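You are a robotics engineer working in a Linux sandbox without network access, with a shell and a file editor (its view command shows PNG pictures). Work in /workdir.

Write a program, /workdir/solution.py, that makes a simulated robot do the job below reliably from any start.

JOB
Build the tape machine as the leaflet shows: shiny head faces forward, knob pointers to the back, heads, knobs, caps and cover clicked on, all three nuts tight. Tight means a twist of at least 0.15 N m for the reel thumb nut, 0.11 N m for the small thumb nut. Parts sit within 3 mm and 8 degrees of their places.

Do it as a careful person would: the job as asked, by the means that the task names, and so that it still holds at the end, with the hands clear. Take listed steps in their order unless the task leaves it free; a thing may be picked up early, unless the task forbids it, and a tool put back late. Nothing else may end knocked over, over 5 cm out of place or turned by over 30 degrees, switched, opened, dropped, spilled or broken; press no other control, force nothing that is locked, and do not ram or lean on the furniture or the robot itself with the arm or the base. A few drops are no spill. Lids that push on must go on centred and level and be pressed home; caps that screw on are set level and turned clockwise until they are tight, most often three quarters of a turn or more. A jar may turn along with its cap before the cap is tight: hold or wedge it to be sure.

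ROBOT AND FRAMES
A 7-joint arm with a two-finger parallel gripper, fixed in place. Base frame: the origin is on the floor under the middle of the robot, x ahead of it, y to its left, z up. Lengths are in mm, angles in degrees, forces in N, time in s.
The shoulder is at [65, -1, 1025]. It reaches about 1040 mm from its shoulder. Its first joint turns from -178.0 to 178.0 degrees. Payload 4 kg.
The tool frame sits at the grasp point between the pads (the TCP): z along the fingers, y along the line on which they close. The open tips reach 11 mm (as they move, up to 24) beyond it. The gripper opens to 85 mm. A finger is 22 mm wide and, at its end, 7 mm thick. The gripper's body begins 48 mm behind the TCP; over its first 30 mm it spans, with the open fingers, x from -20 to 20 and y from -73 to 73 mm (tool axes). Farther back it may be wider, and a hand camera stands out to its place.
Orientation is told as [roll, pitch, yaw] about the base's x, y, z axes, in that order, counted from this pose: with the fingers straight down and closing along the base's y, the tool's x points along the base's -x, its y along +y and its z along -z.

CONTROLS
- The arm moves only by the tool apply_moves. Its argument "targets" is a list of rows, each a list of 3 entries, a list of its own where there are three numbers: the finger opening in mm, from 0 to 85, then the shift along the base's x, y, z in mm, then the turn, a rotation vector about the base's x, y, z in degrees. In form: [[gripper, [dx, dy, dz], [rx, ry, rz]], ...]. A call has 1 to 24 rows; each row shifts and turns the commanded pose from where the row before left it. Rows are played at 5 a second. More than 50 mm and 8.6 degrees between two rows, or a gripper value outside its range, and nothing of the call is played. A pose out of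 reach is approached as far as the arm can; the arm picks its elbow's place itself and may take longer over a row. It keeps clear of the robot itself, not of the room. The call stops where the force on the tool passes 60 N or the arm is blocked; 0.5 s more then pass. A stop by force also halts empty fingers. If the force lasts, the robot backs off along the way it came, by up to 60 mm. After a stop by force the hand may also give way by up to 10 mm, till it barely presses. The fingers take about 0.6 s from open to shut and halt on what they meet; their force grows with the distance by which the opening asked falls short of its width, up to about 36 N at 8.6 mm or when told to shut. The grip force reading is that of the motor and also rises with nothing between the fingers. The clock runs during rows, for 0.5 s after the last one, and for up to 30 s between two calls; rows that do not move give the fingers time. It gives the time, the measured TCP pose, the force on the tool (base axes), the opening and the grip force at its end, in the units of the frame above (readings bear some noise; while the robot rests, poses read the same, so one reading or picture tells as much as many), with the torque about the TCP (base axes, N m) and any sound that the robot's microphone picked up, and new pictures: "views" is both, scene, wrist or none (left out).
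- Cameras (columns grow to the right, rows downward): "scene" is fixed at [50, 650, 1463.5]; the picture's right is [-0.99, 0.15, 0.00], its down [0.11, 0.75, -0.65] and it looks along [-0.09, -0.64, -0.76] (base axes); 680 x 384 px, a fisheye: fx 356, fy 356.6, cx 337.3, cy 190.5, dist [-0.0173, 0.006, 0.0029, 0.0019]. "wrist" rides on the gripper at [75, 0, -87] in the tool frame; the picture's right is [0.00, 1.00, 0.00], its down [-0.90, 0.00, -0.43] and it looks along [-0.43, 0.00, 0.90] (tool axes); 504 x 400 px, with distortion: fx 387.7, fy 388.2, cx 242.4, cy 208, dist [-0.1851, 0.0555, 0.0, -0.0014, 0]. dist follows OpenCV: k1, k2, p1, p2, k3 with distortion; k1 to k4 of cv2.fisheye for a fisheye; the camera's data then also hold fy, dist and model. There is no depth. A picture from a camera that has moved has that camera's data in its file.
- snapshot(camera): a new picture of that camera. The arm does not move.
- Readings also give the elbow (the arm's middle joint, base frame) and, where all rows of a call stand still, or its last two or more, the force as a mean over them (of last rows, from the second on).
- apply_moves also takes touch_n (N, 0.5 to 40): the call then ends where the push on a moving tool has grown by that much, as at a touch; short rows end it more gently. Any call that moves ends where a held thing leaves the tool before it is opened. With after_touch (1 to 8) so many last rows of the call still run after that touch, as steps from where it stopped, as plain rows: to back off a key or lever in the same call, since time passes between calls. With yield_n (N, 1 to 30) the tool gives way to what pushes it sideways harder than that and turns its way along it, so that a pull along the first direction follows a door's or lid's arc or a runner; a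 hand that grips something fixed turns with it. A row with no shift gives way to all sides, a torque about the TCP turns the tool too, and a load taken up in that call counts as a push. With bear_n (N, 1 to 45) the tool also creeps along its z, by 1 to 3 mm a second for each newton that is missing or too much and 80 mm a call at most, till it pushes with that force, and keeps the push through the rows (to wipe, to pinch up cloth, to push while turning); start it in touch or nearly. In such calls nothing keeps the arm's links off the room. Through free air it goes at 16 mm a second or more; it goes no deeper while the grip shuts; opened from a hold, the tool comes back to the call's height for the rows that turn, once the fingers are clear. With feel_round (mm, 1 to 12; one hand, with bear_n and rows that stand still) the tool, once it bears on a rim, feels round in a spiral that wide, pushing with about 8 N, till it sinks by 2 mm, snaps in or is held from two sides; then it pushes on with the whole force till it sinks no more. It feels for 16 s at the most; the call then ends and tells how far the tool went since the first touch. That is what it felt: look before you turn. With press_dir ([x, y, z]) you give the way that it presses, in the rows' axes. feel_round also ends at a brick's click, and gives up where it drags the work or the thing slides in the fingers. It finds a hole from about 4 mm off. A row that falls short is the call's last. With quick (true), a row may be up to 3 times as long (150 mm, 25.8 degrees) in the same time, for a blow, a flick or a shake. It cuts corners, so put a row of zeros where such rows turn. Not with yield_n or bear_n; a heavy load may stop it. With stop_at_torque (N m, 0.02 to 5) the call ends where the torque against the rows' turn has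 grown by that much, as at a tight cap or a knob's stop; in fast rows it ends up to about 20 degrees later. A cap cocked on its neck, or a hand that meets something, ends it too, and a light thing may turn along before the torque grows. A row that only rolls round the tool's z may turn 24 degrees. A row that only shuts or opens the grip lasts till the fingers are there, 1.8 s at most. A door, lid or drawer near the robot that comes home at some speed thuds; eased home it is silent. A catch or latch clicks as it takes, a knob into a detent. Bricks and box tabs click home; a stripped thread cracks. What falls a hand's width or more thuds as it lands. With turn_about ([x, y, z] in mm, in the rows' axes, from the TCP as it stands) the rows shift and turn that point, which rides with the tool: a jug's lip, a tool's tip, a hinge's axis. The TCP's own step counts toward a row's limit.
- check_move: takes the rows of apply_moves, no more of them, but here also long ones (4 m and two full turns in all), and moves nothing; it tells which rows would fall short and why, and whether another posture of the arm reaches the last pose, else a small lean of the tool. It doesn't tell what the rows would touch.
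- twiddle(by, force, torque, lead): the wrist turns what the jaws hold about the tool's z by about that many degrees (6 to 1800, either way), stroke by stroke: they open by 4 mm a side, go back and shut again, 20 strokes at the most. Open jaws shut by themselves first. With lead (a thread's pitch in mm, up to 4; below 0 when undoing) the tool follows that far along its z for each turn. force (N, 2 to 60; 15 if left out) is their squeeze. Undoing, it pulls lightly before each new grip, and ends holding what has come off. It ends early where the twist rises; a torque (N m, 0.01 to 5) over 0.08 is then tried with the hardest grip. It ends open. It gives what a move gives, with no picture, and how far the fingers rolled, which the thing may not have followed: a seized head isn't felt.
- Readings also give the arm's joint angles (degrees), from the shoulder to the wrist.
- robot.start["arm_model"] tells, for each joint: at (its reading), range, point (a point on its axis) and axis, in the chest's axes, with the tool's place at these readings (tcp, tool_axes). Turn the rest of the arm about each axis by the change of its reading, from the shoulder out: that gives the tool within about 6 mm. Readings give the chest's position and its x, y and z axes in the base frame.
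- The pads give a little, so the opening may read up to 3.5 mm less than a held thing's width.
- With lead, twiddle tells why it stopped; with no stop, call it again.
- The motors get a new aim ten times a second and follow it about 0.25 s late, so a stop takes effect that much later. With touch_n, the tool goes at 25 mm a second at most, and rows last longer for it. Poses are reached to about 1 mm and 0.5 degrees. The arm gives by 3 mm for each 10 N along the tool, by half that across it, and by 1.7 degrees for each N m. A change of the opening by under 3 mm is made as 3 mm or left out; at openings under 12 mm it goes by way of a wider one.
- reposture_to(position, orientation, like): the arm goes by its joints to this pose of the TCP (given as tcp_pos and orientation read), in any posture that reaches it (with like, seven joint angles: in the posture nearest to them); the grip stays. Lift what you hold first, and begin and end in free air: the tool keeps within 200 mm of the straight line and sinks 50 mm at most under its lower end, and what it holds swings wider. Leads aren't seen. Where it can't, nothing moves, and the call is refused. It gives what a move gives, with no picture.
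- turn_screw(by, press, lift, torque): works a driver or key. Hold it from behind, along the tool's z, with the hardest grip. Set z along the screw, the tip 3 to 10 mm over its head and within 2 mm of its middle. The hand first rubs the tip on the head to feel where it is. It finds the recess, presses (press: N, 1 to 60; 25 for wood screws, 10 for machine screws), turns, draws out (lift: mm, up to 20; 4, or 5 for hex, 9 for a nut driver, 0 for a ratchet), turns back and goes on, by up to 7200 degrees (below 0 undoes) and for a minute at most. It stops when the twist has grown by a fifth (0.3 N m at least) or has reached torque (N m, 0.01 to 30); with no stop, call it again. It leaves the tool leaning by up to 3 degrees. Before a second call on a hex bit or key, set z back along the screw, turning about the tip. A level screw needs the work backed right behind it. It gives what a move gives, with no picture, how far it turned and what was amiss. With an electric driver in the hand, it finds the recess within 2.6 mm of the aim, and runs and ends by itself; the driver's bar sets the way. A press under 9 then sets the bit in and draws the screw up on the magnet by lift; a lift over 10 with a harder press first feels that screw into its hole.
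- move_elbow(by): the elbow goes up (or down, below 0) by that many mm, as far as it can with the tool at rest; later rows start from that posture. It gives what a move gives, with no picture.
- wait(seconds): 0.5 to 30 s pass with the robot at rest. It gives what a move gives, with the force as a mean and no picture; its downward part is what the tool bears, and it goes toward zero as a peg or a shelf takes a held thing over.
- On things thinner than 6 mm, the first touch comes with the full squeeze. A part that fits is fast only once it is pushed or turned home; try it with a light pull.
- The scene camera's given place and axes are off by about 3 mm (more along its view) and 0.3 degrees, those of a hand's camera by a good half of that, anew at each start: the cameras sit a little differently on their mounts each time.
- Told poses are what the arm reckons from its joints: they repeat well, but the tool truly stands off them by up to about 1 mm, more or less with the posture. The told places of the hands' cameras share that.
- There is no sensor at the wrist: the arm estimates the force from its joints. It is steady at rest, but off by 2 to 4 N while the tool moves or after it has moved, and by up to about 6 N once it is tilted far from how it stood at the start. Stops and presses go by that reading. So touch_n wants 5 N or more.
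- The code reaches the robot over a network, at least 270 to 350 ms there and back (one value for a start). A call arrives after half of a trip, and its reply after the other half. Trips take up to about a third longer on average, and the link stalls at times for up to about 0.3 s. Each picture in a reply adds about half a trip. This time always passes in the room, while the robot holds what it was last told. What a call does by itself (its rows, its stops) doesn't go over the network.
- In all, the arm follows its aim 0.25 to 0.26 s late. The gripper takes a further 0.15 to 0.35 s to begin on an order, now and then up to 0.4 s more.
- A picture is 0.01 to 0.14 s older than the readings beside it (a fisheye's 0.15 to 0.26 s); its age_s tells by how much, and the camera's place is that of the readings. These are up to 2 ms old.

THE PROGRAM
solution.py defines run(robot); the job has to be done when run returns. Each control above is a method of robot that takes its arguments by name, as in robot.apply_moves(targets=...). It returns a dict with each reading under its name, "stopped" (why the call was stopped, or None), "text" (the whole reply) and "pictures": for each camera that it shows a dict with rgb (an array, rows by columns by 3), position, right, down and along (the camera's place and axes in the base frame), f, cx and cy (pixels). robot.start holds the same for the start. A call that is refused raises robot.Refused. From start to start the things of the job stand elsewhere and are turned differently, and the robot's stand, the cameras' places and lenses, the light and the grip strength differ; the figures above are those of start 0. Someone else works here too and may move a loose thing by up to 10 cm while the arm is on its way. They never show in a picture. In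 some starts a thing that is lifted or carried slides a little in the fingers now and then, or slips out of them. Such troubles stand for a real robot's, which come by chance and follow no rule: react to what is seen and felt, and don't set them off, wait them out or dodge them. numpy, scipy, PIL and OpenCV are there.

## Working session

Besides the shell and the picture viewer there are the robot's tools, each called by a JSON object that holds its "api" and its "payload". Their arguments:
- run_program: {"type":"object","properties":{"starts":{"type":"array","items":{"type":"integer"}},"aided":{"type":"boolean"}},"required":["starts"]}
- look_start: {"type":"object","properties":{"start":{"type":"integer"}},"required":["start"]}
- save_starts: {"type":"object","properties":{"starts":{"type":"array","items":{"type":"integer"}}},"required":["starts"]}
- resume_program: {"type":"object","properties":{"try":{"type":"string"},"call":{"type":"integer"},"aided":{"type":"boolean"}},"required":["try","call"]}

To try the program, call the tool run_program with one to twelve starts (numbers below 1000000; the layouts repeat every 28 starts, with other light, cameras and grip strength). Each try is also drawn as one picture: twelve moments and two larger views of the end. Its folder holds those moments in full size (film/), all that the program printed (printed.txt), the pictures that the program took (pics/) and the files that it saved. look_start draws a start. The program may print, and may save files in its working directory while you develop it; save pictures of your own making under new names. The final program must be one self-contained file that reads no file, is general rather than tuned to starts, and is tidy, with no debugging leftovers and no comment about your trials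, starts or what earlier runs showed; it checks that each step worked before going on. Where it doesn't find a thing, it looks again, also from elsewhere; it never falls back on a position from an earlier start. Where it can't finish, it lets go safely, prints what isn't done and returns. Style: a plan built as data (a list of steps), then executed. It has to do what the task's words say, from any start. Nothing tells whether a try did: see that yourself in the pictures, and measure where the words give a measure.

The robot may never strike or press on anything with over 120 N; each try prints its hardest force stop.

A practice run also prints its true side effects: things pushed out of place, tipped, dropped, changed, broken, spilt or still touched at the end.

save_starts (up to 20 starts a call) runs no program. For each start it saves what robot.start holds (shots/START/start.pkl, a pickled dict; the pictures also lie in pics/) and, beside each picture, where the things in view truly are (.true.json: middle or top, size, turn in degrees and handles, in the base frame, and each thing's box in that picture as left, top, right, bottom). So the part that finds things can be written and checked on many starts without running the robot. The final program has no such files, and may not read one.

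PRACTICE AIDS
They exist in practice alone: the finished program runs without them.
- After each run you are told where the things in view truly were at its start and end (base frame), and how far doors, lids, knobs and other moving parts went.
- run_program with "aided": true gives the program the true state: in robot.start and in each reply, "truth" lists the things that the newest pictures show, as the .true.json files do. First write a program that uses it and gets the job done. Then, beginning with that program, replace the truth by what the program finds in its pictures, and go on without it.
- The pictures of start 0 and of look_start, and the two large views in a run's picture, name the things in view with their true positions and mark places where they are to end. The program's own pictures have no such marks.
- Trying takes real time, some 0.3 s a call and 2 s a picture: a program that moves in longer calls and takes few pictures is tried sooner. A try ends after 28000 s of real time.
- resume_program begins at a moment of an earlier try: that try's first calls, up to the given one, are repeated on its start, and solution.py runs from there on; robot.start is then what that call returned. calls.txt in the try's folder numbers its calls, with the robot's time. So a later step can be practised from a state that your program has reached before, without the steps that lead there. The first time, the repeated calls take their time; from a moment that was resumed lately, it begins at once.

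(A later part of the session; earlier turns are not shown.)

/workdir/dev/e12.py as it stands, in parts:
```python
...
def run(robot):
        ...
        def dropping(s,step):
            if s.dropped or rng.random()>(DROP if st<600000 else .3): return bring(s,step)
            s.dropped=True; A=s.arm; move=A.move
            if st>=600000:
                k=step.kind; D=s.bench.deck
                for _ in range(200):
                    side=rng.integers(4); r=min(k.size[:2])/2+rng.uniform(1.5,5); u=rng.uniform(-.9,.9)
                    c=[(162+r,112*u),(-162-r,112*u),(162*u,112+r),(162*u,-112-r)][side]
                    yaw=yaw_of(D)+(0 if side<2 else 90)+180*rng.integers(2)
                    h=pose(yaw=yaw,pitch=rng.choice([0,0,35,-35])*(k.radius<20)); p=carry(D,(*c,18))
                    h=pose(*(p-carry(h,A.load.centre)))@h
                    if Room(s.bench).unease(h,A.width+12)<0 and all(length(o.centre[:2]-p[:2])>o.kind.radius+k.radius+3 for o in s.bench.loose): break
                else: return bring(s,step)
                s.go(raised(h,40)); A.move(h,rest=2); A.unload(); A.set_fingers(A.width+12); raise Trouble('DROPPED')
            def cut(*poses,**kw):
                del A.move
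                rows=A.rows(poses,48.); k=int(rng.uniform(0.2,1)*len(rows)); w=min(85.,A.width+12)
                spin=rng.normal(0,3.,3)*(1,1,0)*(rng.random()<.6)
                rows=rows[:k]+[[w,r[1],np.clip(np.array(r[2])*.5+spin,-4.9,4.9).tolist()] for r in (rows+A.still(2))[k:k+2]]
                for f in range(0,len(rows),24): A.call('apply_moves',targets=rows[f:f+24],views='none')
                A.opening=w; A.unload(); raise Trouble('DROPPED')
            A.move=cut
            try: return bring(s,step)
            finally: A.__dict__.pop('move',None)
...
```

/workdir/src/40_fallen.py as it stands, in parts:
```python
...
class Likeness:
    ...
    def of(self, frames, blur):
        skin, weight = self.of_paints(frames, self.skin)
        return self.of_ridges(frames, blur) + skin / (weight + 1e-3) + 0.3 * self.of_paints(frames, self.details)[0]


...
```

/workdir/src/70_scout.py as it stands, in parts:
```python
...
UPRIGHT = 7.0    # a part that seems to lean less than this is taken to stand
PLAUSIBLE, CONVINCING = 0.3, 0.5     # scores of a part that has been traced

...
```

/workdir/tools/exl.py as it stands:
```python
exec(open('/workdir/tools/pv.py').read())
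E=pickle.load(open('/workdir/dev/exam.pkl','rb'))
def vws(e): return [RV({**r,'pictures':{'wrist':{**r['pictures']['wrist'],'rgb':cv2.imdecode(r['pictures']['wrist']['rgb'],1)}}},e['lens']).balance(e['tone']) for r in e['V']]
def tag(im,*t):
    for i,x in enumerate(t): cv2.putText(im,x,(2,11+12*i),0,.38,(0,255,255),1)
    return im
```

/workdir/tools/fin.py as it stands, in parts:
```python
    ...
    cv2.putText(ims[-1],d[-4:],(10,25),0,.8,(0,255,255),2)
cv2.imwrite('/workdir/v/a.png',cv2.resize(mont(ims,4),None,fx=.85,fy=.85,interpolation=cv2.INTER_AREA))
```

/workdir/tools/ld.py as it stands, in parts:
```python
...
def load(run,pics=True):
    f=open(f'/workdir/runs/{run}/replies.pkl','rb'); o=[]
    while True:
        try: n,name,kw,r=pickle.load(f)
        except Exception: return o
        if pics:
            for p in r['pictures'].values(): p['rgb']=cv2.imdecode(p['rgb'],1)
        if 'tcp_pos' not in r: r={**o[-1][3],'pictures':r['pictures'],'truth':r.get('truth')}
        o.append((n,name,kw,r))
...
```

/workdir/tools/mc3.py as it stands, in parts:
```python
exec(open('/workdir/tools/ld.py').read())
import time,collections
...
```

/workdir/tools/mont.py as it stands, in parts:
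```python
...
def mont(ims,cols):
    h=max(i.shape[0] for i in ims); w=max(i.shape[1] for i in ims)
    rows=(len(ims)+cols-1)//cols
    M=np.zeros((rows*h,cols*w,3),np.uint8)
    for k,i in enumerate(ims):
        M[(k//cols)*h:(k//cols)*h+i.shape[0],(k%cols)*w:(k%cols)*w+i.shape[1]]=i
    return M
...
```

```bash
cd /workdir && sed -i 's/^PLAUSIBLE, CONVINCING = 0.3, 0.5 /PLAUSIBLE, CONVINCING = 0.2, 0.5 /' src/70_scout.py && sed -i 's|skin / (weight + 1e-3)|skin / (weight + 0.1)|' src/40_fallen.py && diff -r src src_036; sed -i "s/if s.dropped or rng.random()>(DROP if st<600000 else .3)/if s.dropped or rng.random()>(1 if step.kind is SMALL_NUT else DROP if st<600000 else .3)/" dev/e12.py && ./mk.sh dev/rec.py dev/e12.py
```

```text
diff -r src/40_fallen.py src_036/40_fallen.py
54,60d53
<     def spill(self, frame):
<         """How far the paints go on just beyond the outline (0 to 1), as they do on a patch of something larger."""
<         view, ways = self.view, disc(1, 48)
<         pixels = view.project(carry(frame, self.ridges[:, :3]))
<         ring = pixels[(ways @ pixels.T).argmax(1)] + ways * 3 * view.told["f"] / length(view.eye - place_of(frame))
<         return 2 * np.max([sample(shown, ring) for shown, _ in self.skin], 0).clip(0).mean()
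< 
63c56
<         return self.of_ridges(frames, blur) + skin / (weight + 0.1) + 0.3 * self.of_paints(frames, self.details)[0]
---
>         return self.of_ridges(frames, blur) + skin / (weight + 1e-3) + 0.3 * self.of_paints(frames, self.details)[0]
113,114c106
<     score, frame = result[:2]
<     return frame, score - 2 * np.mean([each.spill(frame) for each in judges])
---
>     return result[1], result[0]
diff -r src/50_arm.py src_036/50_arm.py
116,120d115
<     def miss(self, part):
<         """Has a part traced again, from where it was last known to be."""
<         if self.left_at is None:
<             self.left_at = part.centre
< 
diff -r src/60_bench.py src_036/60_bench.py
51c51
<         return self.covers(point, 3.5) and 0 < z < (kind.height if in_hub else kind.look.height)
---
>         return self.covers(point) and 0 < z < (kind.height if in_hub else kind.look.height)
108,115d107
<     def is_taken(self, point):
<         """Whether a point lies in a known part or under the leaflet."""
<         if self.leaflet is not None:
<             x, y, _ = carry(inverse(self.leaflet), point)
<             if abs(x) < LEAFLET_HALF and -4 < y < LEAFLET_DEPTH:
<                 return True
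<         return any(part.contains(point) for part in self.loose + self.mounted())
< 
168,169c160
<         peaks.sort(key=lambda each: -each[1] / (120 + length(each[0] - last)) / (1 + 4 * self.is_taken(each[0])))
<         return [place for place, _ in peaks]
---
>         return [place for place, _ in sorted(peaks, key=lambda each: -each[1] / (120 + length(each[0] - last)))]
diff -r src/70_scout.py src_036/70_scout.py
15d14
< PLAUSIBLE, CONVINCING = 0.2, 0.5     # scores of a part that has been traced
190c189
<         part.score *= not bench.is_taken(part.centre)
---
>         part.score *= not any(other.contains(part.centre) for other in bench.loose + bench.mounted())
207c206
<                            for place in bench.suspects(views, kind, last, reach)[:16]]
---
>                            for place in bench.suspects(views, kind, last, reach)[:12]]
218,219c217
<             if best.score > CONVINCING:
<                 arm.left_at = best.centre
---
>             if best.score > 0.9:
221c219
<         if best.score < PLAUSIBLE:
---
>         if best.score < 0.4:
229a228
>         arm.left_at = best.centre
diff -r src/80_handle.py src_036/80_handle.py
48c48
<         self.arm.miss(part)
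---
>         self.arm.left_at = part.centre
75c75
<             arm.miss(part)
---
>             arm.left_at = part.centre
NO ATTR A __dict__ 2096
```

{"api": "run_program", "payload": {"starts": [7033,504089,504090,504093,504097,504101,504104,616089,616094], "aided": true}}

```text
start 7033: the program ran to its end; ended at 1570 s after 446 calls; force stops 0; side effects: none; picture: runs/037_start7033/film.png
truly, at the start (base frame, mm): tape machine chassis middle [453.0, -29.0, 792.0], turned -88.0 degrees; reel platter middle [511.0, 209.0, 745.0], turned -179.0 degrees; full reel middle [578.0, 345.0, 752.0], turned -59.0 degrees; guide roller middle [612.0, 171.0, 749.0], turned 19.0 degrees; reel platter middle [382.0, -269.0, 745.0], turned 75.0 degrees; empty reel middle [621.0, -376.0, 752.0], turned 16.0 degrees; rubber pinch roller middle [276.0, -20.0, 749.0], turned -136.0 degrees; reel thumb nut middle [433.0, 215.0, 747.0], turned 98.0 degrees; roller cap middle [340.0, 309.0, 746.0], turned 101.0 degrees; speed knob middle [408.0, 286.0, 749.0], turned 178.0 degrees; reel thumb nut middle [409.0, -380.0, 747.0], turned -69.0 degrees; roller cap middle [424.0, -498.0, 746.0], turned -24.0 degrees; level knob middle [688.0, -207.0, 749.0], turned -97.0 degrees; erase head middle [625.0, 91.0, 750.0], turned -90.0 degrees; record head middle [311.0, -246.0, 750.0], turned -71.0 degrees; playback head middle [670.0, 63.0, 750.0], turned -171.0 degrees
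truly, at the end (base frame, mm): tape machine chassis middle [453.0, -29.0, 792.0], turned -88.0 degrees; reel platter middle [501.0, -103.0, 805.0], turned 94.0 degrees; full reel middle [497.0, 47.0, 822.0], turned -86.0 degrees; guide roller middle [415.0, 88.0, 809.0], turned 71.0 degrees; empty reel middle [500.0, -104.0, 822.0], turned 148.0 degrees; guide roller middle [422.0, -149.0, 809.0], turned 84.0 degrees; rubber pinch roller middle [375.0, -125.0, 809.0], turned -30.0 degrees; reel thumb nut middle [500.0, -103.0, 841.0], turned 51.0 degrees; roller cap middle [421.0, -148.0, 825.0], turned 14.0 degrees; speed knob middle [362.0, 86.0, 809.0], turned -91.0 degrees; reel thumb nut middle [496.0, 47.0, 841.0], turned -140.0 degrees; level knob middle [363.0, 38.0, 809.0], turned -87.0 degrees; erase head middle [399.0, 3.0, 808.0], turned -88.0 degrees; record head middle [400.0, -31.0, 808.0], turned -88.0 degrees; playback head middle [401.0, -65.0, 808.0], turned -88.0 degrees; small thumb nut middle [375.0, -125.0, 825.0], turned -27.0 degrees
12 311 part slipped out of the fingers; 15 375 part slipped out of the fingers; The tape machine is built.
cpu 103 calls 446

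start 504089: the program ran to its end; ended at 2867 s after 806 calls; force stops 0; side effects: none; picture: runs/037_start504089/film.png
truly, at the start (base frame, mm): tape machine chassis middle [453.0, -30.0, 792.0], turned -88.0 degrees; reel platter middle [511.0, 209.0, 745.0], turned -179.0 degrees; full reel middle [579.0, 345.0, 752.0], turned -59.0 degrees; guide roller middle [612.0, 171.0, 749.0], turned 19.0 degrees; reel platter middle [382.0, -269.0, 745.0], turned 75.0 degrees; empty reel middle [621.0, -377.0, 752.0], turned 16.0 degrees; guide roller middle [670.0, -57.0, 749.0], turned -148.0 degrees; rubber pinch roller middle [276.0, -20.0, 749.0], turned -136.0 degrees; reel thumb nut middle [433.0, 215.0, 747.0], turned 98.0 degrees; roller cap middle [340.0, 308.0, 746.0], turned 101.0 degrees; speed knob middle [408.0, 285.0, 749.0], turned 178.0 degrees; reel thumb nut middle [409.0, -380.0, 747.0], turned -69.0 degrees; roller cap middle [424.0, -498.0, 746.0], turned -24.0 degrees; level knob middle [688.0, -207.0, 749.0], turned -97.0 degrees; erase head middle [625.0, 90.0, 750.0], turned -90.0 degrees; record head middle [311.0, -246.0, 750.0], turned -71.0 degrees
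truly, at the end (base frame, mm): tape machine chassis middle [453.0, -30.0, 792.0], turned -88.0 degrees; reel platter middle [500.0, -103.0, 805.0], turned 93.0 degrees; full reel middle [496.0, 46.0, 822.0], turned 132.0 degrees; guide roller middle [415.0, 87.0, 809.0], turned 63.0 degrees; empty reel middle [500.0, -103.0, 822.0], turned -75.0 degrees; guide roller middle [422.0, -149.0, 809.0], turned -60.0 degrees; rubber pinch roller middle [375.0, -125.0, 809.0], turned -63.0 degrees; reel thumb nut middle [500.0, -103.0, 841.0], turned 43.0 degrees; roller cap middle [421.0, -148.0, 825.0], turned 13.0 degrees; speed knob middle [362.0, 86.0, 809.0], turned -89.0 degrees; reel thumb nut middle [496.0, 47.0, 841.0], turned -71.0 degrees; level knob middle [363.0, 38.0, 809.0], turned -88.0 degrees; erase head middle [399.0, 3.0, 808.0], turned -89.0 degrees; record head middle [400.0, -31.0, 808.0], turned -89.0 degrees; playback head middle [401.0, -65.0, 808.0], turned -88.0 degrees; small thumb nut middle [375.0, -126.0, 825.0], turned -21.0 degrees
1 64 record head has shifted in the fingers; 4 254 level knob has shifted in the fingers; 14 629 part slipped out of the fingers; 14 644 full reel has shifted in the fingers; 15 708 part slipped out of the fingers; The tape machine is built.
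cpu 393 calls 806

start 504090: the program ran to its end; ended at 2782 s after 739 calls; force stops 0; side effects: none; picture: runs/037_start504090/film.png
truly, at the start (base frame, mm): tape machine chassis middle [462.0, 121.0, 792.0], turned 85.0 degrees; reel platter middle [433.0, 543.0, 745.0], turned 60.0 degrees; full reel middle [522.0, 401.0, 752.0], turned 159.0 degrees; guide roller middle [422.0, 465.0, 749.0], turned 48.0 degrees; reel platter middle [607.0, -147.0, 745.0], turned 10.0 degrees; empty reel middle [630.0, -281.0, 752.0], turned 53.0 degrees; guide roller middle [364.0, -144.0, 749.0], turned -14.0 degrees; rubber pinch roller middle [371.0, -251.0, 749.0], turned -124.0 degrees; reel thumb nut middle [681.0, 118.0, 747.0], turned -17.0 degrees; roller cap middle [530.0, 507.0, 746.0], turned -92.0 degrees; speed knob middle [619.0, 222.0, 749.0], turned -117.0 degrees; reel thumb nut middle [442.0, -147.0, 747.0], turned -2.0 degrees; roller cap middle [455.0, -342.0, 746.0], turned -147.0 degrees; level knob middle [520.0, -120.0, 749.0], turned 154.0 degrees; erase head middle [268.0, 178.0, 750.0], turned -75.0 degrees; record head middle [623.0, 24.0, 750.0], turned 168.0 degrees
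truly, at the end (base frame, mm): tape machine chassis middle [462.0, 121.0, 792.0], turned 85.0 degrees; reel platter middle [433.0, 543.0, 745.0], turned 60.0 degrees; full reel middle [522.0, 401.0, 752.0], turned 159.0 degrees; guide roller middle [507.0, 235.0, 809.0], turned 132.0 degrees; reel platter middle [607.0, -147.0, 745.0], turned 10.0 degrees; empty reel middle [630.0, -281.0, 752.0], turned 53.0 degrees; guide roller middle [486.0, 0.0, 809.0], turned -130.0 degrees; rubber pinch roller middle [551.0, 207.0, 809.0], turned 136.0 degrees; reel thumb nut middle [681.0, 118.0, 747.0], turned -17.0 degrees; roller cap middle [486.0, 0.0, 825.0], turned -147.0 degrees; speed knob middle [539.0, -5.0, 809.0], turned 84.0 degrees; reel thumb nut middle [442.0, -147.0, 747.0], turned -2.0 degrees; roller cap middle [508.0, 235.0, 825.0], turned -35.0 degrees; level knob middle [543.0, 43.0, 809.0], turned 86.0 degrees; erase head middle [512.0, 82.0, 808.0], turned 85.0 degrees; record head middle [515.0, 116.0, 808.0], turned 86.0 degrees
4 145 level knob is nowhere to be seen; 4 171 evel knob is to be seen standing on the ; 11 570 fingers did not close on the head cover; 11 588 fingers did not close on the head cover; 11 627 fingers did not close on the head cover; 11 664 fingers did not close on the head cover; 11 684 head cover is nowhere to be seen; 11 702 ead cover is to be seen standing on the ; 11 719 head cover is nowhere to be seen; 11 737 ead cover is to be seen standing on the ; Stopped: no head cover is to be seen standing on the bench.
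Not done: step 6, head cover; step 7, left reel platter; step 7, right reel platter; step 8, full reel; step 8, empty reel; step 9, left reel thumb nut; step 9, right reel thumb nut
cpu 648 calls 739

start 504093: the program ran to its end; ended at 2014 s after 591 calls; force stops 0; side effects: none; picture: runs/037_start504093/film.png
truly, at the start (base frame, mm): tape machine chassis middle [507.0, 188.0, 792.0], turned -88.0 degrees; reel platter middle [545.0, 657.0, 745.0], turned -94.0 degrees; full reel middle [590.0, 512.0, 752.0], turned -90.0 degrees; guide roller middle [549.0, 397.0, 749.0], turned 88.0 degrees; reel platter middle [693.0, 123.0, 745.0], turned 84.0 degrees; empty reel middle [693.0, -204.0, 752.0], turned 127.0 degrees; guide roller middle [463.0, -185.0, 749.0], turned -96.0 degrees; rubber pinch roller middle [543.0, -34.0, 749.0], turned -23.0 degrees; reel thumb nut middle [674.0, 367.0, 747.0], turned -33.0 degrees; roller cap middle [408.0, 624.0, 746.0], turned 126.0 degrees; speed knob middle [667.0, 191.0, 749.0], turned -6.0 degrees; reel thumb nut middle [604.0, -89.0, 747.0], turned 118.0 degrees; roller cap middle [715.0, 62.0, 746.0], turned -116.0 degrees; level knob middle [346.0, 224.0, 749.0], turned 151.0 degrees; erase head middle [696.0, 474.0, 750.0], turned 19.0 degrees; record head middle [524.0, -214.0, 750.0], turned -130.0 degrees
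truly, at the end (base frame, mm): tape machine chassis middle [507.0, 188.0, 792.0], turned -88.0 degrees; reel platter middle [556.0, 115.0, 805.0], turned 156.0 degrees; full reel middle [548.0, 264.0, 822.0], turned -95.0 degrees; guide roller middle [467.0, 305.0, 809.0], turned 99.0 degrees; empty reel middle [556.0, 114.0, 822.0], turned 152.0 degrees; guide roller middle [476.0, 69.0, 809.0], turned -164.0 degrees; rubber pinch roller middle [430.0, 91.0, 809.0], turned 39.0 degrees; reel thumb nut middle [555.0, 115.0, 841.0], turned -76.0 degrees; roller cap middle [467.0, 304.0, 825.0], turned 42.0 degrees; speed knob middle [414.0, 302.0, 809.0], turned -88.0 degrees; reel thumb nut middle [549.0, 264.0, 841.0], turned -143.0 degrees; roller cap middle [477.0, 68.0, 825.0], turned 151.0 degrees; level knob middle [416.0, 254.0, 809.0], turned -88.0 degrees; erase head middle [452.0, 220.0, 808.0], turned -87.0 degrees; record head middle [454.0, 186.0, 808.0], turned -87.0 degrees; playback head middle [455.0, 152.0, 808.0], turned -89.0 degrees
5 181 s not the guide roller; The tape machine is built.
cpu 189 calls 591

start 504097: the program crashed; ended at 3189 s after 918 calls; force stops 0; side effects: none; picture: runs/037_start504097/film.png
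truly, at the start (base frame, mm): tape machine chassis middle [533.0, -64.0, 792.0], turned -7.0 degrees; reel platter middle [485.0, 438.0, 745.0], turned -13.0 degrees; full reel middle [622.0, 302.0, 752.0], turned -50.0 degrees; guide roller middle [424.0, 165.0, 749.0], turned -110.0 degrees; reel platter middle [604.0, -269.0, 745.0], turned 25.0 degrees; empty reel middle [412.0, -293.0, 752.0], turned 87.0 degrees; guide roller middle [572.0, -481.0, 749.0], turned -146.0 degrees; rubber pinch roller middle [381.0, -395.0, 749.0], turned -177.0 degrees; reel thumb nut middle [410.0, 416.0, 747.0], turned 162.0 degrees; speed knob middle [340.0, 118.0, 749.0], turned 57.0 degrees; reel thumb nut middle [293.0, -313.0, 747.0], turned 106.0 degrees; level knob middle [532.0, -250.0, 749.0], turned 48.0 degrees; erase head middle [492.0, 187.0, 750.0], turned -152.0 degrees; record head middle [424.0, -444.0, 750.0], turned 100.0 degrees; playback head middle [275.0, 84.0, 750.0], turned 163.0 degrees; small thumb nut middle [277.0, -391.0, 746.0], turned 62.0 degrees
truly, at the end (base frame, mm): tape machine chassis middle [533.0, -64.0, 792.0], turned -7.0 degrees; full reel middle [463.0, -11.0, 822.0], turned -57.0 degrees; guide roller middle [412.0, -85.0, 809.0], turned -88.0 degrees; empty reel middle [595.0, -71.0, 851.0], turned 85.0 degrees; rubber pinch roller middle [616.0, -155.0, 809.0], turned 106.0 degrees; speed knob middle [405.0, -137.0, 809.0], turned -6.0 degrees; reel thumb nut middle [293.0, -313.0, 747.0], turned 106.0 degrees; level knob middle [453.0, -143.0, 809.0], turned -7.0 degrees; head cover middle [527.0, -116.0, 828.0], turned 173.0 degrees; wax polish box middle [695.0, -1055.0, 770.0], turned -99.0 degrees
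0 70 erase head is nowhere to be seen; 0 96 rase head is to be seen standing on the ; 2 291 part slipped out of the fingers; 2 365 playback head has shifted in the fingers; 13 784 part slipped out of the fingers; 15 877 empty reel is nowhere to be seen; 15 895 mpty reel is to be seen standing on the ; 15 916 e is no room to grip the empty reel; Traceback (most recent call last):
  File "<frozen runpy>", line 203, in _run_module_as_main
  File "<frozen runpy>", line 88, in _run_code
  File "solution.py", line 2098, in run
    real_run(rb)
    ~~~~~~~~^^^^
  File "solution.py", line 2020, in run
    builder.persist(builder.mount, step)
    ~~~~~~~~~~~~~~~^^^^^^^^^^^^^^^^^^^^^
  File "solution.py", line 1992, in persist
    return action(*arguments)
  File "solution.py", line 1973, in mount
    if self.arm.left_at is not None and self.retrieve(step):
                                        ~~~~~~~~~~~~~^^^^^^
  File "solution.py", line 1853, in retrieve
    part = self.trace(step.kind)
  File "solution.py", line 1532, in trace
    for part in examined():
                ~~~~~~~~^^
  File "solution.py", line 1524, in examined
    for place in bench.suspects(views, kind, last, reach)[:16]]
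                 ~~~~~~~~~~~~~~^^^^^^^^^^^^^^^^^^^^^^^^^^
  File "solution.py", line 1243, in suspects
    found = [(place, score) for place, score in blotches(tops, kind, BENCH_Z + lift, last, reach)
                                                ~~~~~~~~^^^^^^^^^^^^^^^^^^^^^^^^^^^^^^^^^^^^^^^^^
  File "solution.py", line 863, in blotches
    return list(zip(places[peaks], score[peaks]))
                    ~~~~~~^^^^^^^
IndexError: boolean index did not match indexed array along axis 0; size of axis is 147 but size of corresponding boolean axis is 4

start 504101: the program ran to its end; ended at 3134 s after 872 calls; force stops 0; side effects: none; picture: runs/037_start504101/film.png
truly, at the start (base frame, mm): tape machine chassis middle [604.0, 99.0, 792.0], turned -87.0 degrees; reel platter middle [778.0, 280.0, 745.0], turned 104.0 degrees; full reel middle [808.0, 441.0, 752.0], turned -66.0 degrees; guide roller middle [442.0, 395.0, 749.0], turned 12.0 degrees; reel platter middle [784.0, 5.0, 745.0], turned -43.0 degrees; empty reel middle [724.0, -183.0, 752.0], turned -123.0 degrees; guide roller middle [519.0, -311.0, 749.0], turned 4.0 degrees; rubber pinch roller middle [487.0, -240.0, 749.0], turned -59.0 degrees; reel thumb nut middle [769.0, 93.0, 747.0], turned -179.0 degrees; roller cap middle [450.0, 95.0, 746.0], turned 152.0 degrees; speed knob middle [668.0, 491.0, 749.0], turned -122.0 degrees; reel thumb nut middle [550.0, -125.0, 747.0], turned 15.0 degrees; roller cap middle [451.0, -40.0, 746.0], turned 25.0 degrees; level knob middle [856.0, -319.0, 749.0], turned 158.0 degrees; erase head middle [545.0, 491.0, 750.0], turned -116.0 degrees; record head middle [435.0, -234.0, 750.0], turned 154.0 degrees
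truly, at the end (base frame, mm): tape machine chassis middle [604.0, 99.0, 792.0], turned -87.0 degrees; reel platter middle [778.0, 280.0, 745.0], turned 104.0 degrees; full reel middle [808.0, 441.0, 752.0], turned -66.0 degrees; guide roller middle [575.0, -20.0, 809.0], turned -108.0 degrees; reel platter middle [784.0, 5.0, 745.0], turned -43.0 degrees; empty reel middle [724.0, -183.0, 752.0], turned -123.0 degrees; guide roller middle [564.0, 215.0, 809.0], turned 66.0 degrees; rubber pinch roller middle [527.0, 2.0, 809.0], turned 6.0 degrees; reel thumb nut middle [769.0, 93.0, 747.0], turned -179.0 degrees; roller cap middle [564.0, 216.0, 826.0], turned 78.0 degrees; speed knob middle [511.0, 213.0, 809.0], turned -86.0 degrees; reel thumb nut middle [550.0, -125.0, 747.0], turned 15.0 degrees; roller cap middle [574.0, -20.0, 825.0], turned 61.0 degrees; level knob middle [513.0, 165.0, 809.0], turned -88.0 degrees; erase head middle [549.0, 131.0, 808.0], turned -88.0 degrees; record head middle [550.0, 97.0, 808.0], turned -87.0 degrees
5 242 s not the guide roller; 8 386 small thumb nut has shifted in the finge; 11 802 part slipped out of the fingers; Stopped: the head cover does not stand on the bench.
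Not done: step 6, head cover; step 7, left reel platter; step 7, right reel platter; step 8, full reel; step 8, empty reel; step 9, left reel thumb nut; step 9, right reel thumb nut
cpu 749 calls 872

start 504104: the program ran to its end; ended at 1900 s after 554 calls; force stops 0; side effects: none; picture: runs/037_start504104/film.png
truly, at the start (base frame, mm): tape machine chassis middle [521.0, -27.0, 792.0], turned 167.0 degrees; reel platter middle [580.0, 245.0, 745.0], turned -175.0 degrees; full reel middle [530.0, 394.0, 752.0], turned -135.0 degrees; guide roller middle [305.0, 88.0, 749.0], turned 11.0 degrees; reel platter middle [726.0, -270.0, 745.0], turned 111.0 degrees; empty reel middle [513.0, -439.0, 752.0], turned 11.0 degrees; guide roller middle [323.0, -315.0, 749.0], turned -121.0 degrees; rubber pinch roller middle [500.0, -316.0, 749.0], turned 24.0 degrees; reel thumb nut middle [403.0, 207.0, 747.0], turned 1.0 degrees; roller cap middle [511.0, 208.0, 746.0], turned -76.0 degrees; speed knob middle [682.0, 309.0, 749.0], turned 165.0 degrees; reel thumb nut middle [416.0, -472.0, 747.0], turned 110.0 degrees; roller cap middle [663.0, -400.0, 746.0], turned 168.0 degrees; level knob middle [317.0, -217.0, 749.0], turned 21.0 degrees; erase head middle [450.0, 208.0, 750.0], turned 134.0 degrees; record head middle [328.0, -389.0, 750.0], turned -144.0 degrees
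truly, at the end (base frame, mm): tape machine chassis middle [521.0, -27.0, 792.0], turned 167.0 degrees; reel platter middle [580.0, 245.0, 745.0], turned -175.0 degrees; full reel middle [530.0, 394.0, 752.0], turned -135.0 degrees; guide roller middle [643.0, -20.0, 809.0], turned -32.0 degrees; reel platter middle [726.0, -270.0, 745.0], turned 111.0 degrees; empty reel middle [513.0, -439.0, 752.0], turned 11.0 degrees; guide roller middle [414.0, 34.0, 809.0], turned -124.0 degrees; rubber pinch roller middle [448.0, 73.0, 809.0], turned 170.0 degrees; reel thumb nut middle [403.0, 207.0, 747.0], turned 1.0 degrees; roller cap middle [414.0, 34.0, 825.0], turned 144.0 degrees; speed knob middle [656.0, 32.0, 809.0], turned 168.0 degrees; reel thumb nut middle [416.0, -472.0, 747.0], turned 110.0 degrees; roller cap middle [644.0, -20.0, 825.0], turned -168.0 degrees; level knob middle [609.0, 43.0, 809.0], turned 168.0 degrees; erase head middle [566.0, 17.0, 808.0], turned 167.0 degrees; record head middle [533.0, 25.0, 808.0], turned 167.0 degrees
10 425 e is no room to grip the roller cap; 11 508 e is no room to grip the head cover; 11 518 e is no room to grip the head cover; 11 528 e is no room to grip the head cover; 11 538 e is no room to grip the head cover; 11 548 e is no room to grip the head cover; Stopped: there is no room to grip the head cover.
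Not done: step 6, head cover; step 7, left reel platter; step 7, right reel platter; step 8, full reel; step 8, empty reel; step 9, left reel thumb nut; step 9, right reel thumb nut
cpu 376 calls 554

start 616089: the program ran to its end; ended at 2001 s after 582 calls; force stops 0; side effects: none; picture: runs/037_start616089/film.png
truly, at the start (base frame, mm): tape machine chassis middle [453.0, -30.0, 792.0], turned -88.0 degrees; reel platter middle [511.0, 209.0, 745.0], turned -179.0 degrees; full reel middle [579.0, 345.0, 752.0], turned -59.0 degrees; guide roller middle [612.0, 171.0, 749.0], turned 19.0 degrees; reel platter middle [382.0, -269.0, 745.0], turned 75.0 degrees; empty reel middle [621.0, -377.0, 752.0], turned 16.0 degrees; guide roller middle [670.0, -57.0, 749.0], turned -148.0 degrees; rubber pinch roller middle [276.0, -20.0, 749.0], turned -136.0 degrees; reel thumb nut middle [433.0, 215.0, 747.0], turned 98.0 degrees; roller cap middle [340.0, 308.0, 746.0], turned 101.0 degrees; speed knob middle [408.0, 285.0, 749.0], turned 178.0 degrees; level knob middle [688.0, -207.0, 749.0], turned -97.0 degrees; erase head middle [625.0, 90.0, 750.0], turned -90.0 degrees; playback head middle [670.0, 63.0, 750.0], turned -171.0 degrees; head cover middle [352.0, 416.0, 745.0], turned 97.0 degrees; tape machine leaflet middle [831.0, 79.0, 873.0], turned -81.0 degrees
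truly, at the end (base frame, mm): tape machine chassis middle [453.0, -30.0, 792.0], turned -88.0 degrees; full reel middle [496.0, 47.0, 822.0], turned -86.0 degrees; guide roller middle [416.0, 87.0, 809.0], turned 71.0 degrees; reel platter middle [501.0, -103.0, 805.0], turned 77.0 degrees; empty reel middle [500.0, -103.0, 822.0], turned 17.0 degrees; guide roller middle [422.0, -149.0, 809.0], turned 84.0 degrees; rubber pinch roller middle [375.0, -126.0, 809.0], turned -21.0 degrees; reel thumb nut middle [496.0, 47.0, 841.0], turned 67.0 degrees; roller cap middle [421.0, -148.0, 825.0], turned 13.0 degrees; speed knob middle [362.0, 86.0, 809.0], turned -90.0 degrees; reel thumb nut middle [500.0, -103.0, 841.0], turned -11.0 degrees; roller cap middle [415.0, 87.0, 825.0], turned 97.0 degrees; level knob middle [363.0, 38.0, 809.0], turned -88.0 degrees; small thumb nut middle [375.0, -126.0, 825.0], turned -122.0 degrees; head cover middle [401.0, -31.0, 828.0], turned -88.0 degrees; tape machine leaflet middle [831.0, 79.0, 873.0], turned -81.0 degrees
5 240 s not the guide roller; The tape machine is built.
cpu 188 calls 582

start 616094: the program ran to its end; ended at 2522 s after 728 calls; force stops 0; side effects: none; picture: runs/037_start616094/film.png
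truly, at the start (base frame, mm): tape machine chassis middle [338.0, 378.0, 792.0], turned -45.0 degrees; reel platter middle [329.0, 696.0, 745.0], turned 55.0 degrees; full reel middle [-28.0, 588.0, 752.0], turned 58.0 degrees; guide roller middle [307.0, 622.0, 749.0], turned -121.0 degrees; reel platter middle [478.0, 474.0, 745.0], turned 22.0 degrees; empty reel middle [726.0, 198.0, 752.0], turned 63.0 degrees; guide roller middle [424.0, 97.0, 749.0], turned -10.0 degrees; rubber pinch roller middle [486.0, 131.0, 749.0], turned 128.0 degrees; reel thumb nut middle [247.0, 217.0, 747.0], turned -74.0 degrees; roller cap middle [243.0, 679.0, 746.0], turned -164.0 degrees; speed knob middle [211.0, 289.0, 749.0], turned 162.0 degrees; reel thumb nut middle [300.0, 189.0, 747.0], turned 8.0 degrees; roller cap middle [383.0, 123.0, 746.0], turned 30.0 degrees; level knob middle [581.0, 55.0, 749.0], turned 78.0 degrees; erase head middle [253.0, 730.0, 750.0], turned -121.0 degrees; record head middle [469.0, 74.0, 750.0], turned -133.0 degrees
truly, at the end (base frame, mm): tape machine chassis middle [338.0, 379.0, 792.0], turned -45.0 degrees; full reel middle [316.0, 463.0, 822.0], turned 37.0 degrees; guide roller middle [396.0, 270.0, 809.0], turned -166.0 degrees; reel platter middle [423.0, 357.0, 805.0], turned 74.0 degrees; empty reel middle [422.0, 357.0, 822.0], turned 18.0 degrees; guide roller middle [230.0, 437.0, 809.0], turned 56.0 degrees; rubber pinch roller middle [348.0, 255.0, 809.0], turned 145.0 degrees; reel thumb nut middle [316.0, 463.0, 841.0], turned -135.0 degrees; roller cap middle [397.0, 271.0, 825.0], turned 152.0 degrees; speed knob middle [192.0, 399.0, 809.0], turned -43.0 degrees; reel thumb nut middle [423.0, 358.0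, 841.0], turned -60.0 degrees; roller cap middle [229.0, 437.0, 825.0], turned -161.0 degrees; level knob middle [226.0, 365.0, 809.0], turned -45.0 degrees; erase head middle [276.0, 365.0, 808.0], turned -45.0 degrees; record head middle [300.0, 341.0, 808.0], turned -45.0 degrees; playback head middle [324.0, 317.0, 808.0], turned -44.0 degrees
1 62 record head has shifted in the fingers; 1 84 record head has shifted in the fingers; 2 128 playback head has shifted in the fingers; 6 351 s not the guide roller; 9 474 roller cap has shifted in the fingers; 13 593 part slipped out of the fingers; The tape machine is built.
cpu 316 calls 728
```

```bash
cd /workdir; cat tools/nt.sh tools/seg.sh; for s in 504090 504104; do echo == $s; awk '/## step 6/{f=1} f' runs/037_start$s/calls.log | awk '/^[0-9]/{n=$1} /^##/{print n, $0}' | sed 's/np.float64//g; s/\.0\b//g' | cut -c1-170 | head -48; done
```

```text
#!/bin/bash
# notes of a run, one line per step
grep '^##' /workdir/runs/$1/calls.log | sed 's/## //' | tr '\n' ';' | sed 's/step /\n/g; s/  */ /g; s/\[ /[/g; s/ \]/]/g' | grep -E "${2:-.}" | sed "s/ 0\.\]/]/g; s/ -0\.\]/]/g" | cut -c1-${3:-420}; echo
#!/bin/bash
# seg.sh RUN from to : compact calls
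awk -v a=$2 -v b=$3 '/^[0-9]/{n=$1} n>=a&&n<=b' /workdir/runs/$1/calls.log | sed 's/stopped in row [0-9]*: the force on the tool changed by as much.*/TOUCH/; s/d: \[0,0,0\],//; s/ mv / /; s/; the commanded pose.*//' | cut -c1-${4:-215}
== 504090
 ## step 6, head cover
548 ## hover head cover [328.66 399.41 740.  ] True 0.71 True 0
551 ## low head cover [ 0.08 -0.05  0.  ] 0.8
553 ## closed 28.1 28
553 ## gauge [-0.12 -0.25  0.  ] 0.2 0.81
555 ## TROUBLE DROPPED
559 ## guesses [([536, 109, 813], (0.55))]
563 ## examined [535.59 102.85 812.21] 90.44 1.08
563 ## rescue 33.47 262.47 6 False
569 ## closed 13.9 46.67
570 ## TROUBLE the fingers did not close on the head cover
576 ## guesses [([530, 104, 812], (0.87)), ([788, -31, 750], (0.26))]
580 ## examined [529.78 103.35 812.04] 90.32 0.63
580 ## rescue 25.51 262.59 13 False
587 ## closed 13.6 30.98
588 ## TROUBLE the fingers did not close on the head cover
594 ## guesses [([530, 103, 813], (0.52))]
598 ## examined [529.96 103.53 812.17] 90.02 0.45
602 ## guesses [([529, 103, 814], (0.52))]
606 ## examined [530.08 103.45 812.03] 89.71 0.5
616 ## guesses [([527, 105, 821], (0.31))]
620 ## examined [530.24 103.54 812.19] 90.09 0.46
620 ## rescue 25.47 262.58 13 False
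626 ## closed 13.9 30.9
627 ## TROUBLE the fingers did not close on the head cover
633 ## guesses [([530, 103, 812], (0.32))]
637 ## examined [529.94 103.62 812.01] 89.92 0.26
643 ## guesses [([529, 103, 816], (0.29))]
647 ## examined [529.88 103.9  812.16] 89.94 0.26
657 ## guesses []
657 ## rescue 24.02 262.99 13 False
663 ## closed 13.9 31.04
664 ## TROUBLE the fingers did not close on the head cover
670 ## guesses []
674 ## guesses []
684 ## guesses []
684 ## TROUBLE the head cover is nowhere to be seen
702 ## TROUBLE no head cover is to be seen standing on the bench
706 ## guesses []
710 ## guesses []
719 ## guesses []
719 ## TROUBLE the head cover is nowhere to be seen
737 ## TROUBLE no head cover is to be seen standing on the bench
== 504104
 ## step 6, head cover
494 ## hover head cover [319.98 330.03 740.  ] True 0.73 True 0
497 ## low head cover [0.17 0.04 0.  ] 0.83
498 ## closed 28.1 28
498 ## gauge [-0.03 -0.09  0.  ] 0.14 0.83
500 ## TROUBLE DROPPED
504 ## guesses [([498, 138, 746], (1.44))]
508 ## examined [498.03 138.15 746.34] 178.69 1.33
508 ## TROUBLE there is no room to grip the head cover
514 ## guesses [([498, 138, 746], (1.41))]
518 ## examined [498.1  138.   746.31] 178.3 1.28
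518 ## TROUBLE there is no room to grip the head cover
524 ## guesses [([498, 138, 747], (1.5))]
528 ## examined [498.06 138.01 746.38] 178.28 1.14
528 ## TROUBLE there is no room to grip the head cover
534 ## guesses [([498, 139, 747], (1.5))]
538 ## examined [498.07 138.13 746.09] 178.86 1.3
538 ## TROUBLE there is no room to grip the head cover
544 ## guesses [([498, 138, 746], (1.41))]
548 ## examined [498.15 137.94 746.06] 178.23 1.17
548 ## TROUBLE there is no room to grip the head cover
```

```bash
cd /workdir && s=504101; awk '/## step 6/{f=1} f' runs/037_start$s/calls.log | awk '/^[0-9]/{n=$1} /^##/{print n, $0}' | grep -v guesses | sed 's/np.float64//g; s/\.0\b//g; s/## //; s/  */ /g; s/the head cover//' | cut -c1-70 | tr '\n' ';' | fold -w 220; echo; s=504097; awk '/## step 8, empty/{f=1} f' runs/037_start$s/calls.log | awk '/^[0-9]/{n=$1} /^##/{print n, $0}' | sed 's/np.float64//g; s/\.0\b//g' | cut -c1-170; tail -3 runs/037_start$s/calls.log | cut -c1-200
cat > tools/at.py <<'EOF'
# at.py RUN:call RUN:a-b ... -> v/a.png (pictures of those calls)
exec(open('/workdir/tools/ld.py').read())
ims=[]; C={}
for a in sys.argv[3:]:
    run,n=a.split(':'); lo,hi=(n.split('-')*2)[:2]
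    if run not in C: C[run]=load(run,False)
    for n,_,_,r in C[run][int(lo):int(hi)+1]:
        if 'wrist' in r['pictures']:
            im=cv2.imdecode(r['pictures']['wrist']['rgb'],1)[...,::-1]; s=float(sys.argv[2]); im=cv2.resize((255*(im/255.)**.8).astype(np.uint8),None,fx=s,fy=s,interpolation=cv2.INTER_AREA)
            cv2.putText(im,f'{run[-6:]}:{n}',(3,14),0,.45,(0,255,255),1); ims.append(im)
cv2.imwrite('/workdir/v/a.png',mont(ims,int(sys.argv[1])))
EOF
python3 tools/at.py 5 0.7 037_start504090:560-569 037_start504104:505-508 037_start504097:855-866
```

```text
 step 6, head cover;539 hover head cover [556.9 344.58 740. ] True 0.7 True 0;542 low head cover [0.28 0.3 0. ] 0.81;543 closed 27.9 28;543 gauge [-0.09 0.24 0. ] 0.08 0.8;545 TROUBLE DROPPED;555 examined [598.49 149.56 
812.16] 89.4 1.05;555 rescue 0 232.37 0.6 False;561 closed 10.7 10;562 put down [ 566.1 -258.7 816.17] 268.71 60 90;567 TROUBLE  does not stand on the bench;577 examined [ 541.47 -303.09 754. ] 89.99 1.23;577 rescue 0 27
4.08 0.01 False;584 closed 10.7 10;585 put down [ 540.44 -287.37 816.02] 298.88 60 90;590 TROUBLE  does not stand on the bench;600 examined [ 538.02 -337.36 754.03] 89.63 1.22;600 rescue 0 123.62 0.37 False;605 closed 10
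.7 10;606 put down [ 517.5 -345.6 816.09] 61.19 60 90;611 TROUBLE  does not stand on the bench;621 examined [ 564.29 -325.37 754.07] 89.23 1.28;621 rescue 0 237.51 0.77 False;626 closed 10.7 10;627 put down [ 560.63 -306
.33 816.09] 298.84 60 90;632 TROUBLE  does not stand on the bench;642 examined [ 557.68 -358.22 754.05] 89.42 1.25;642 rescue 0 123.44 0.58 False;647 closed 10.7 10;648 put down [ 537.96 -365.28 816.41] 61.08 60 90;653 T
ROUBLE  does not stand on the bench;663 examined [ 585.31 -345.66 754.09] 89.3 1.31;663 rescue 0 237.11 0.7 False;670 closed 10.7 10;671 put down [ 580.72 -327.05 815.8 ] 298.95 60 90;676 TROUBLE  does not stand on the b
ench;686 examined [ 577.82 -378.15 754.04] 89.59 1.21;686 rescue 0 123.76 0.41 False;691 closed 11.1 10;692 put down [ 558.17 -385.1 815.84] 61.01 60 90;697 TROUBLE  does not stand on the bench;707 examined [ 604.68 -365
.31 754.08] 90.87 1.23;707 rescue 0 237.94 0.87 False;712 closed 10.7 10;713 put down [ 600.84 -346.96 816.07] 298.99 60 90;718 TROUBLE  does not stand on the bench;728 examined [ 597.07 -397.29 754. ] 89.99 1.24;728 res
cue 0 122.91 0.01 False;734 closed 10.7 10;735 put down [ 578.14 -395.2 816.07] 60.99 60 90;740 TROUBLE  does not stand on the bench;750 examined [ 622.04 -376.6 754.14] 88.79 1.3;750 rescue 0 237.81 1.21 False;755 close
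d 10.7 10;756 put down [ 610.74 -346.8 815.98] 298.99 60 90;761 TROUBLE  does not stand on the bench;771 examined [ 608. -400.25 754.03] 89.68 1.25;771 rescue 0 122.66 0.32 False;776 closed 10.7 10;777 put down [ 577.62 
-395.42 816.21] 61.03 60 90;782 TROUBLE  does not stand on the bench;792 examined [ 624.45 -376.38 754.15] 88.38 1.28;792 rescue 0 238.04 1.62 False;798 closed 10.7 10;799 put down [ 610.75 -346.64 816.57] 298.98 60 90;8
02 TROUBLE the part slipped out of the fingers;812 examined [ 604.91 -401.91 754.06] 89.32 1.22;812 rescue 0 122.58 0.68 False;817 closed 10.7 10;818 put down [ 577.3 -395.56 816.17] 61.06 60 90;823 TROUBLE  does not sta
nd on the bench;833 examined [ 627.03 -374.73 754.07] 89.24 1.29;833 rescue 0 237.59 0.76 False;839 closed 10.7 10;840 put down [ 610.73 -347. 815.8 ] 299.01 60 90;845 TROUBLE  does not stand on the bench;855 examined [ 
607.05 -398.07 754. ] 90 1.2;855 rescue 0 122.92 0 False;860 closed 10.7 10;861 put down [ 577.73 -395.37 816.71] 61.02 60 90;866 TROUBLE  does not stand on the bench;
 ## step 8, empty reel
848 ## hover empty reel [ 411.51 -293.67  740.  ] True 0.48 True 0
851 ## low empty reel [ 0.4  -0.03  0.  ] 0.71
854 ## closed 29.2 30
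854 ## gauge [-0.3  0.   0. ] 0 0.72
856 ## TROUBLE DROPPED
860 ## guesses []
864 ## guesses [([287, -144, 779], (0.18))]
868 ## examined [261.95 -94.34 788.69] 97.72 -0.47 TRUE [333.   23.3  62.3] 7
877 ## guesses []
877 ## TROUBLE the empty reel is nowhere to be seen
895 ## TROUBLE no empty reel is to be seen standing on the bench
899 ## guesses []
903 ## guesses []
914 ## guesses [([615, -797, 767], (0.22)), ([475, -102, 849], (0.19))]
916 ## examined [ 600.29 -801.61  779.18] 36.33 0.58 TRUE [ -5.3 730.6  71.8] 7
916 ## TROUBLE there is no room to grip the empty reel
## TROUBLE there is no room to grip the empty reel
917 t3188.1 mv {d: [-18.1,4.6,21.6],g: 85.0,n: 3} -> [609.4,-764.9,887.8] [47.0,-26.6,-129.8] F[2.7,-2.8,-0.6] w84.8 ff0.1 
918 t3189.2 mv {d: [-0.0,0.0,7.2],g: 85.0,n: 1} -> [609.6,-764.6,894.5] [46.9,-26.6,-129.9] F[2.1,-3.0,-1.1] w84.8 ff0.1 
```

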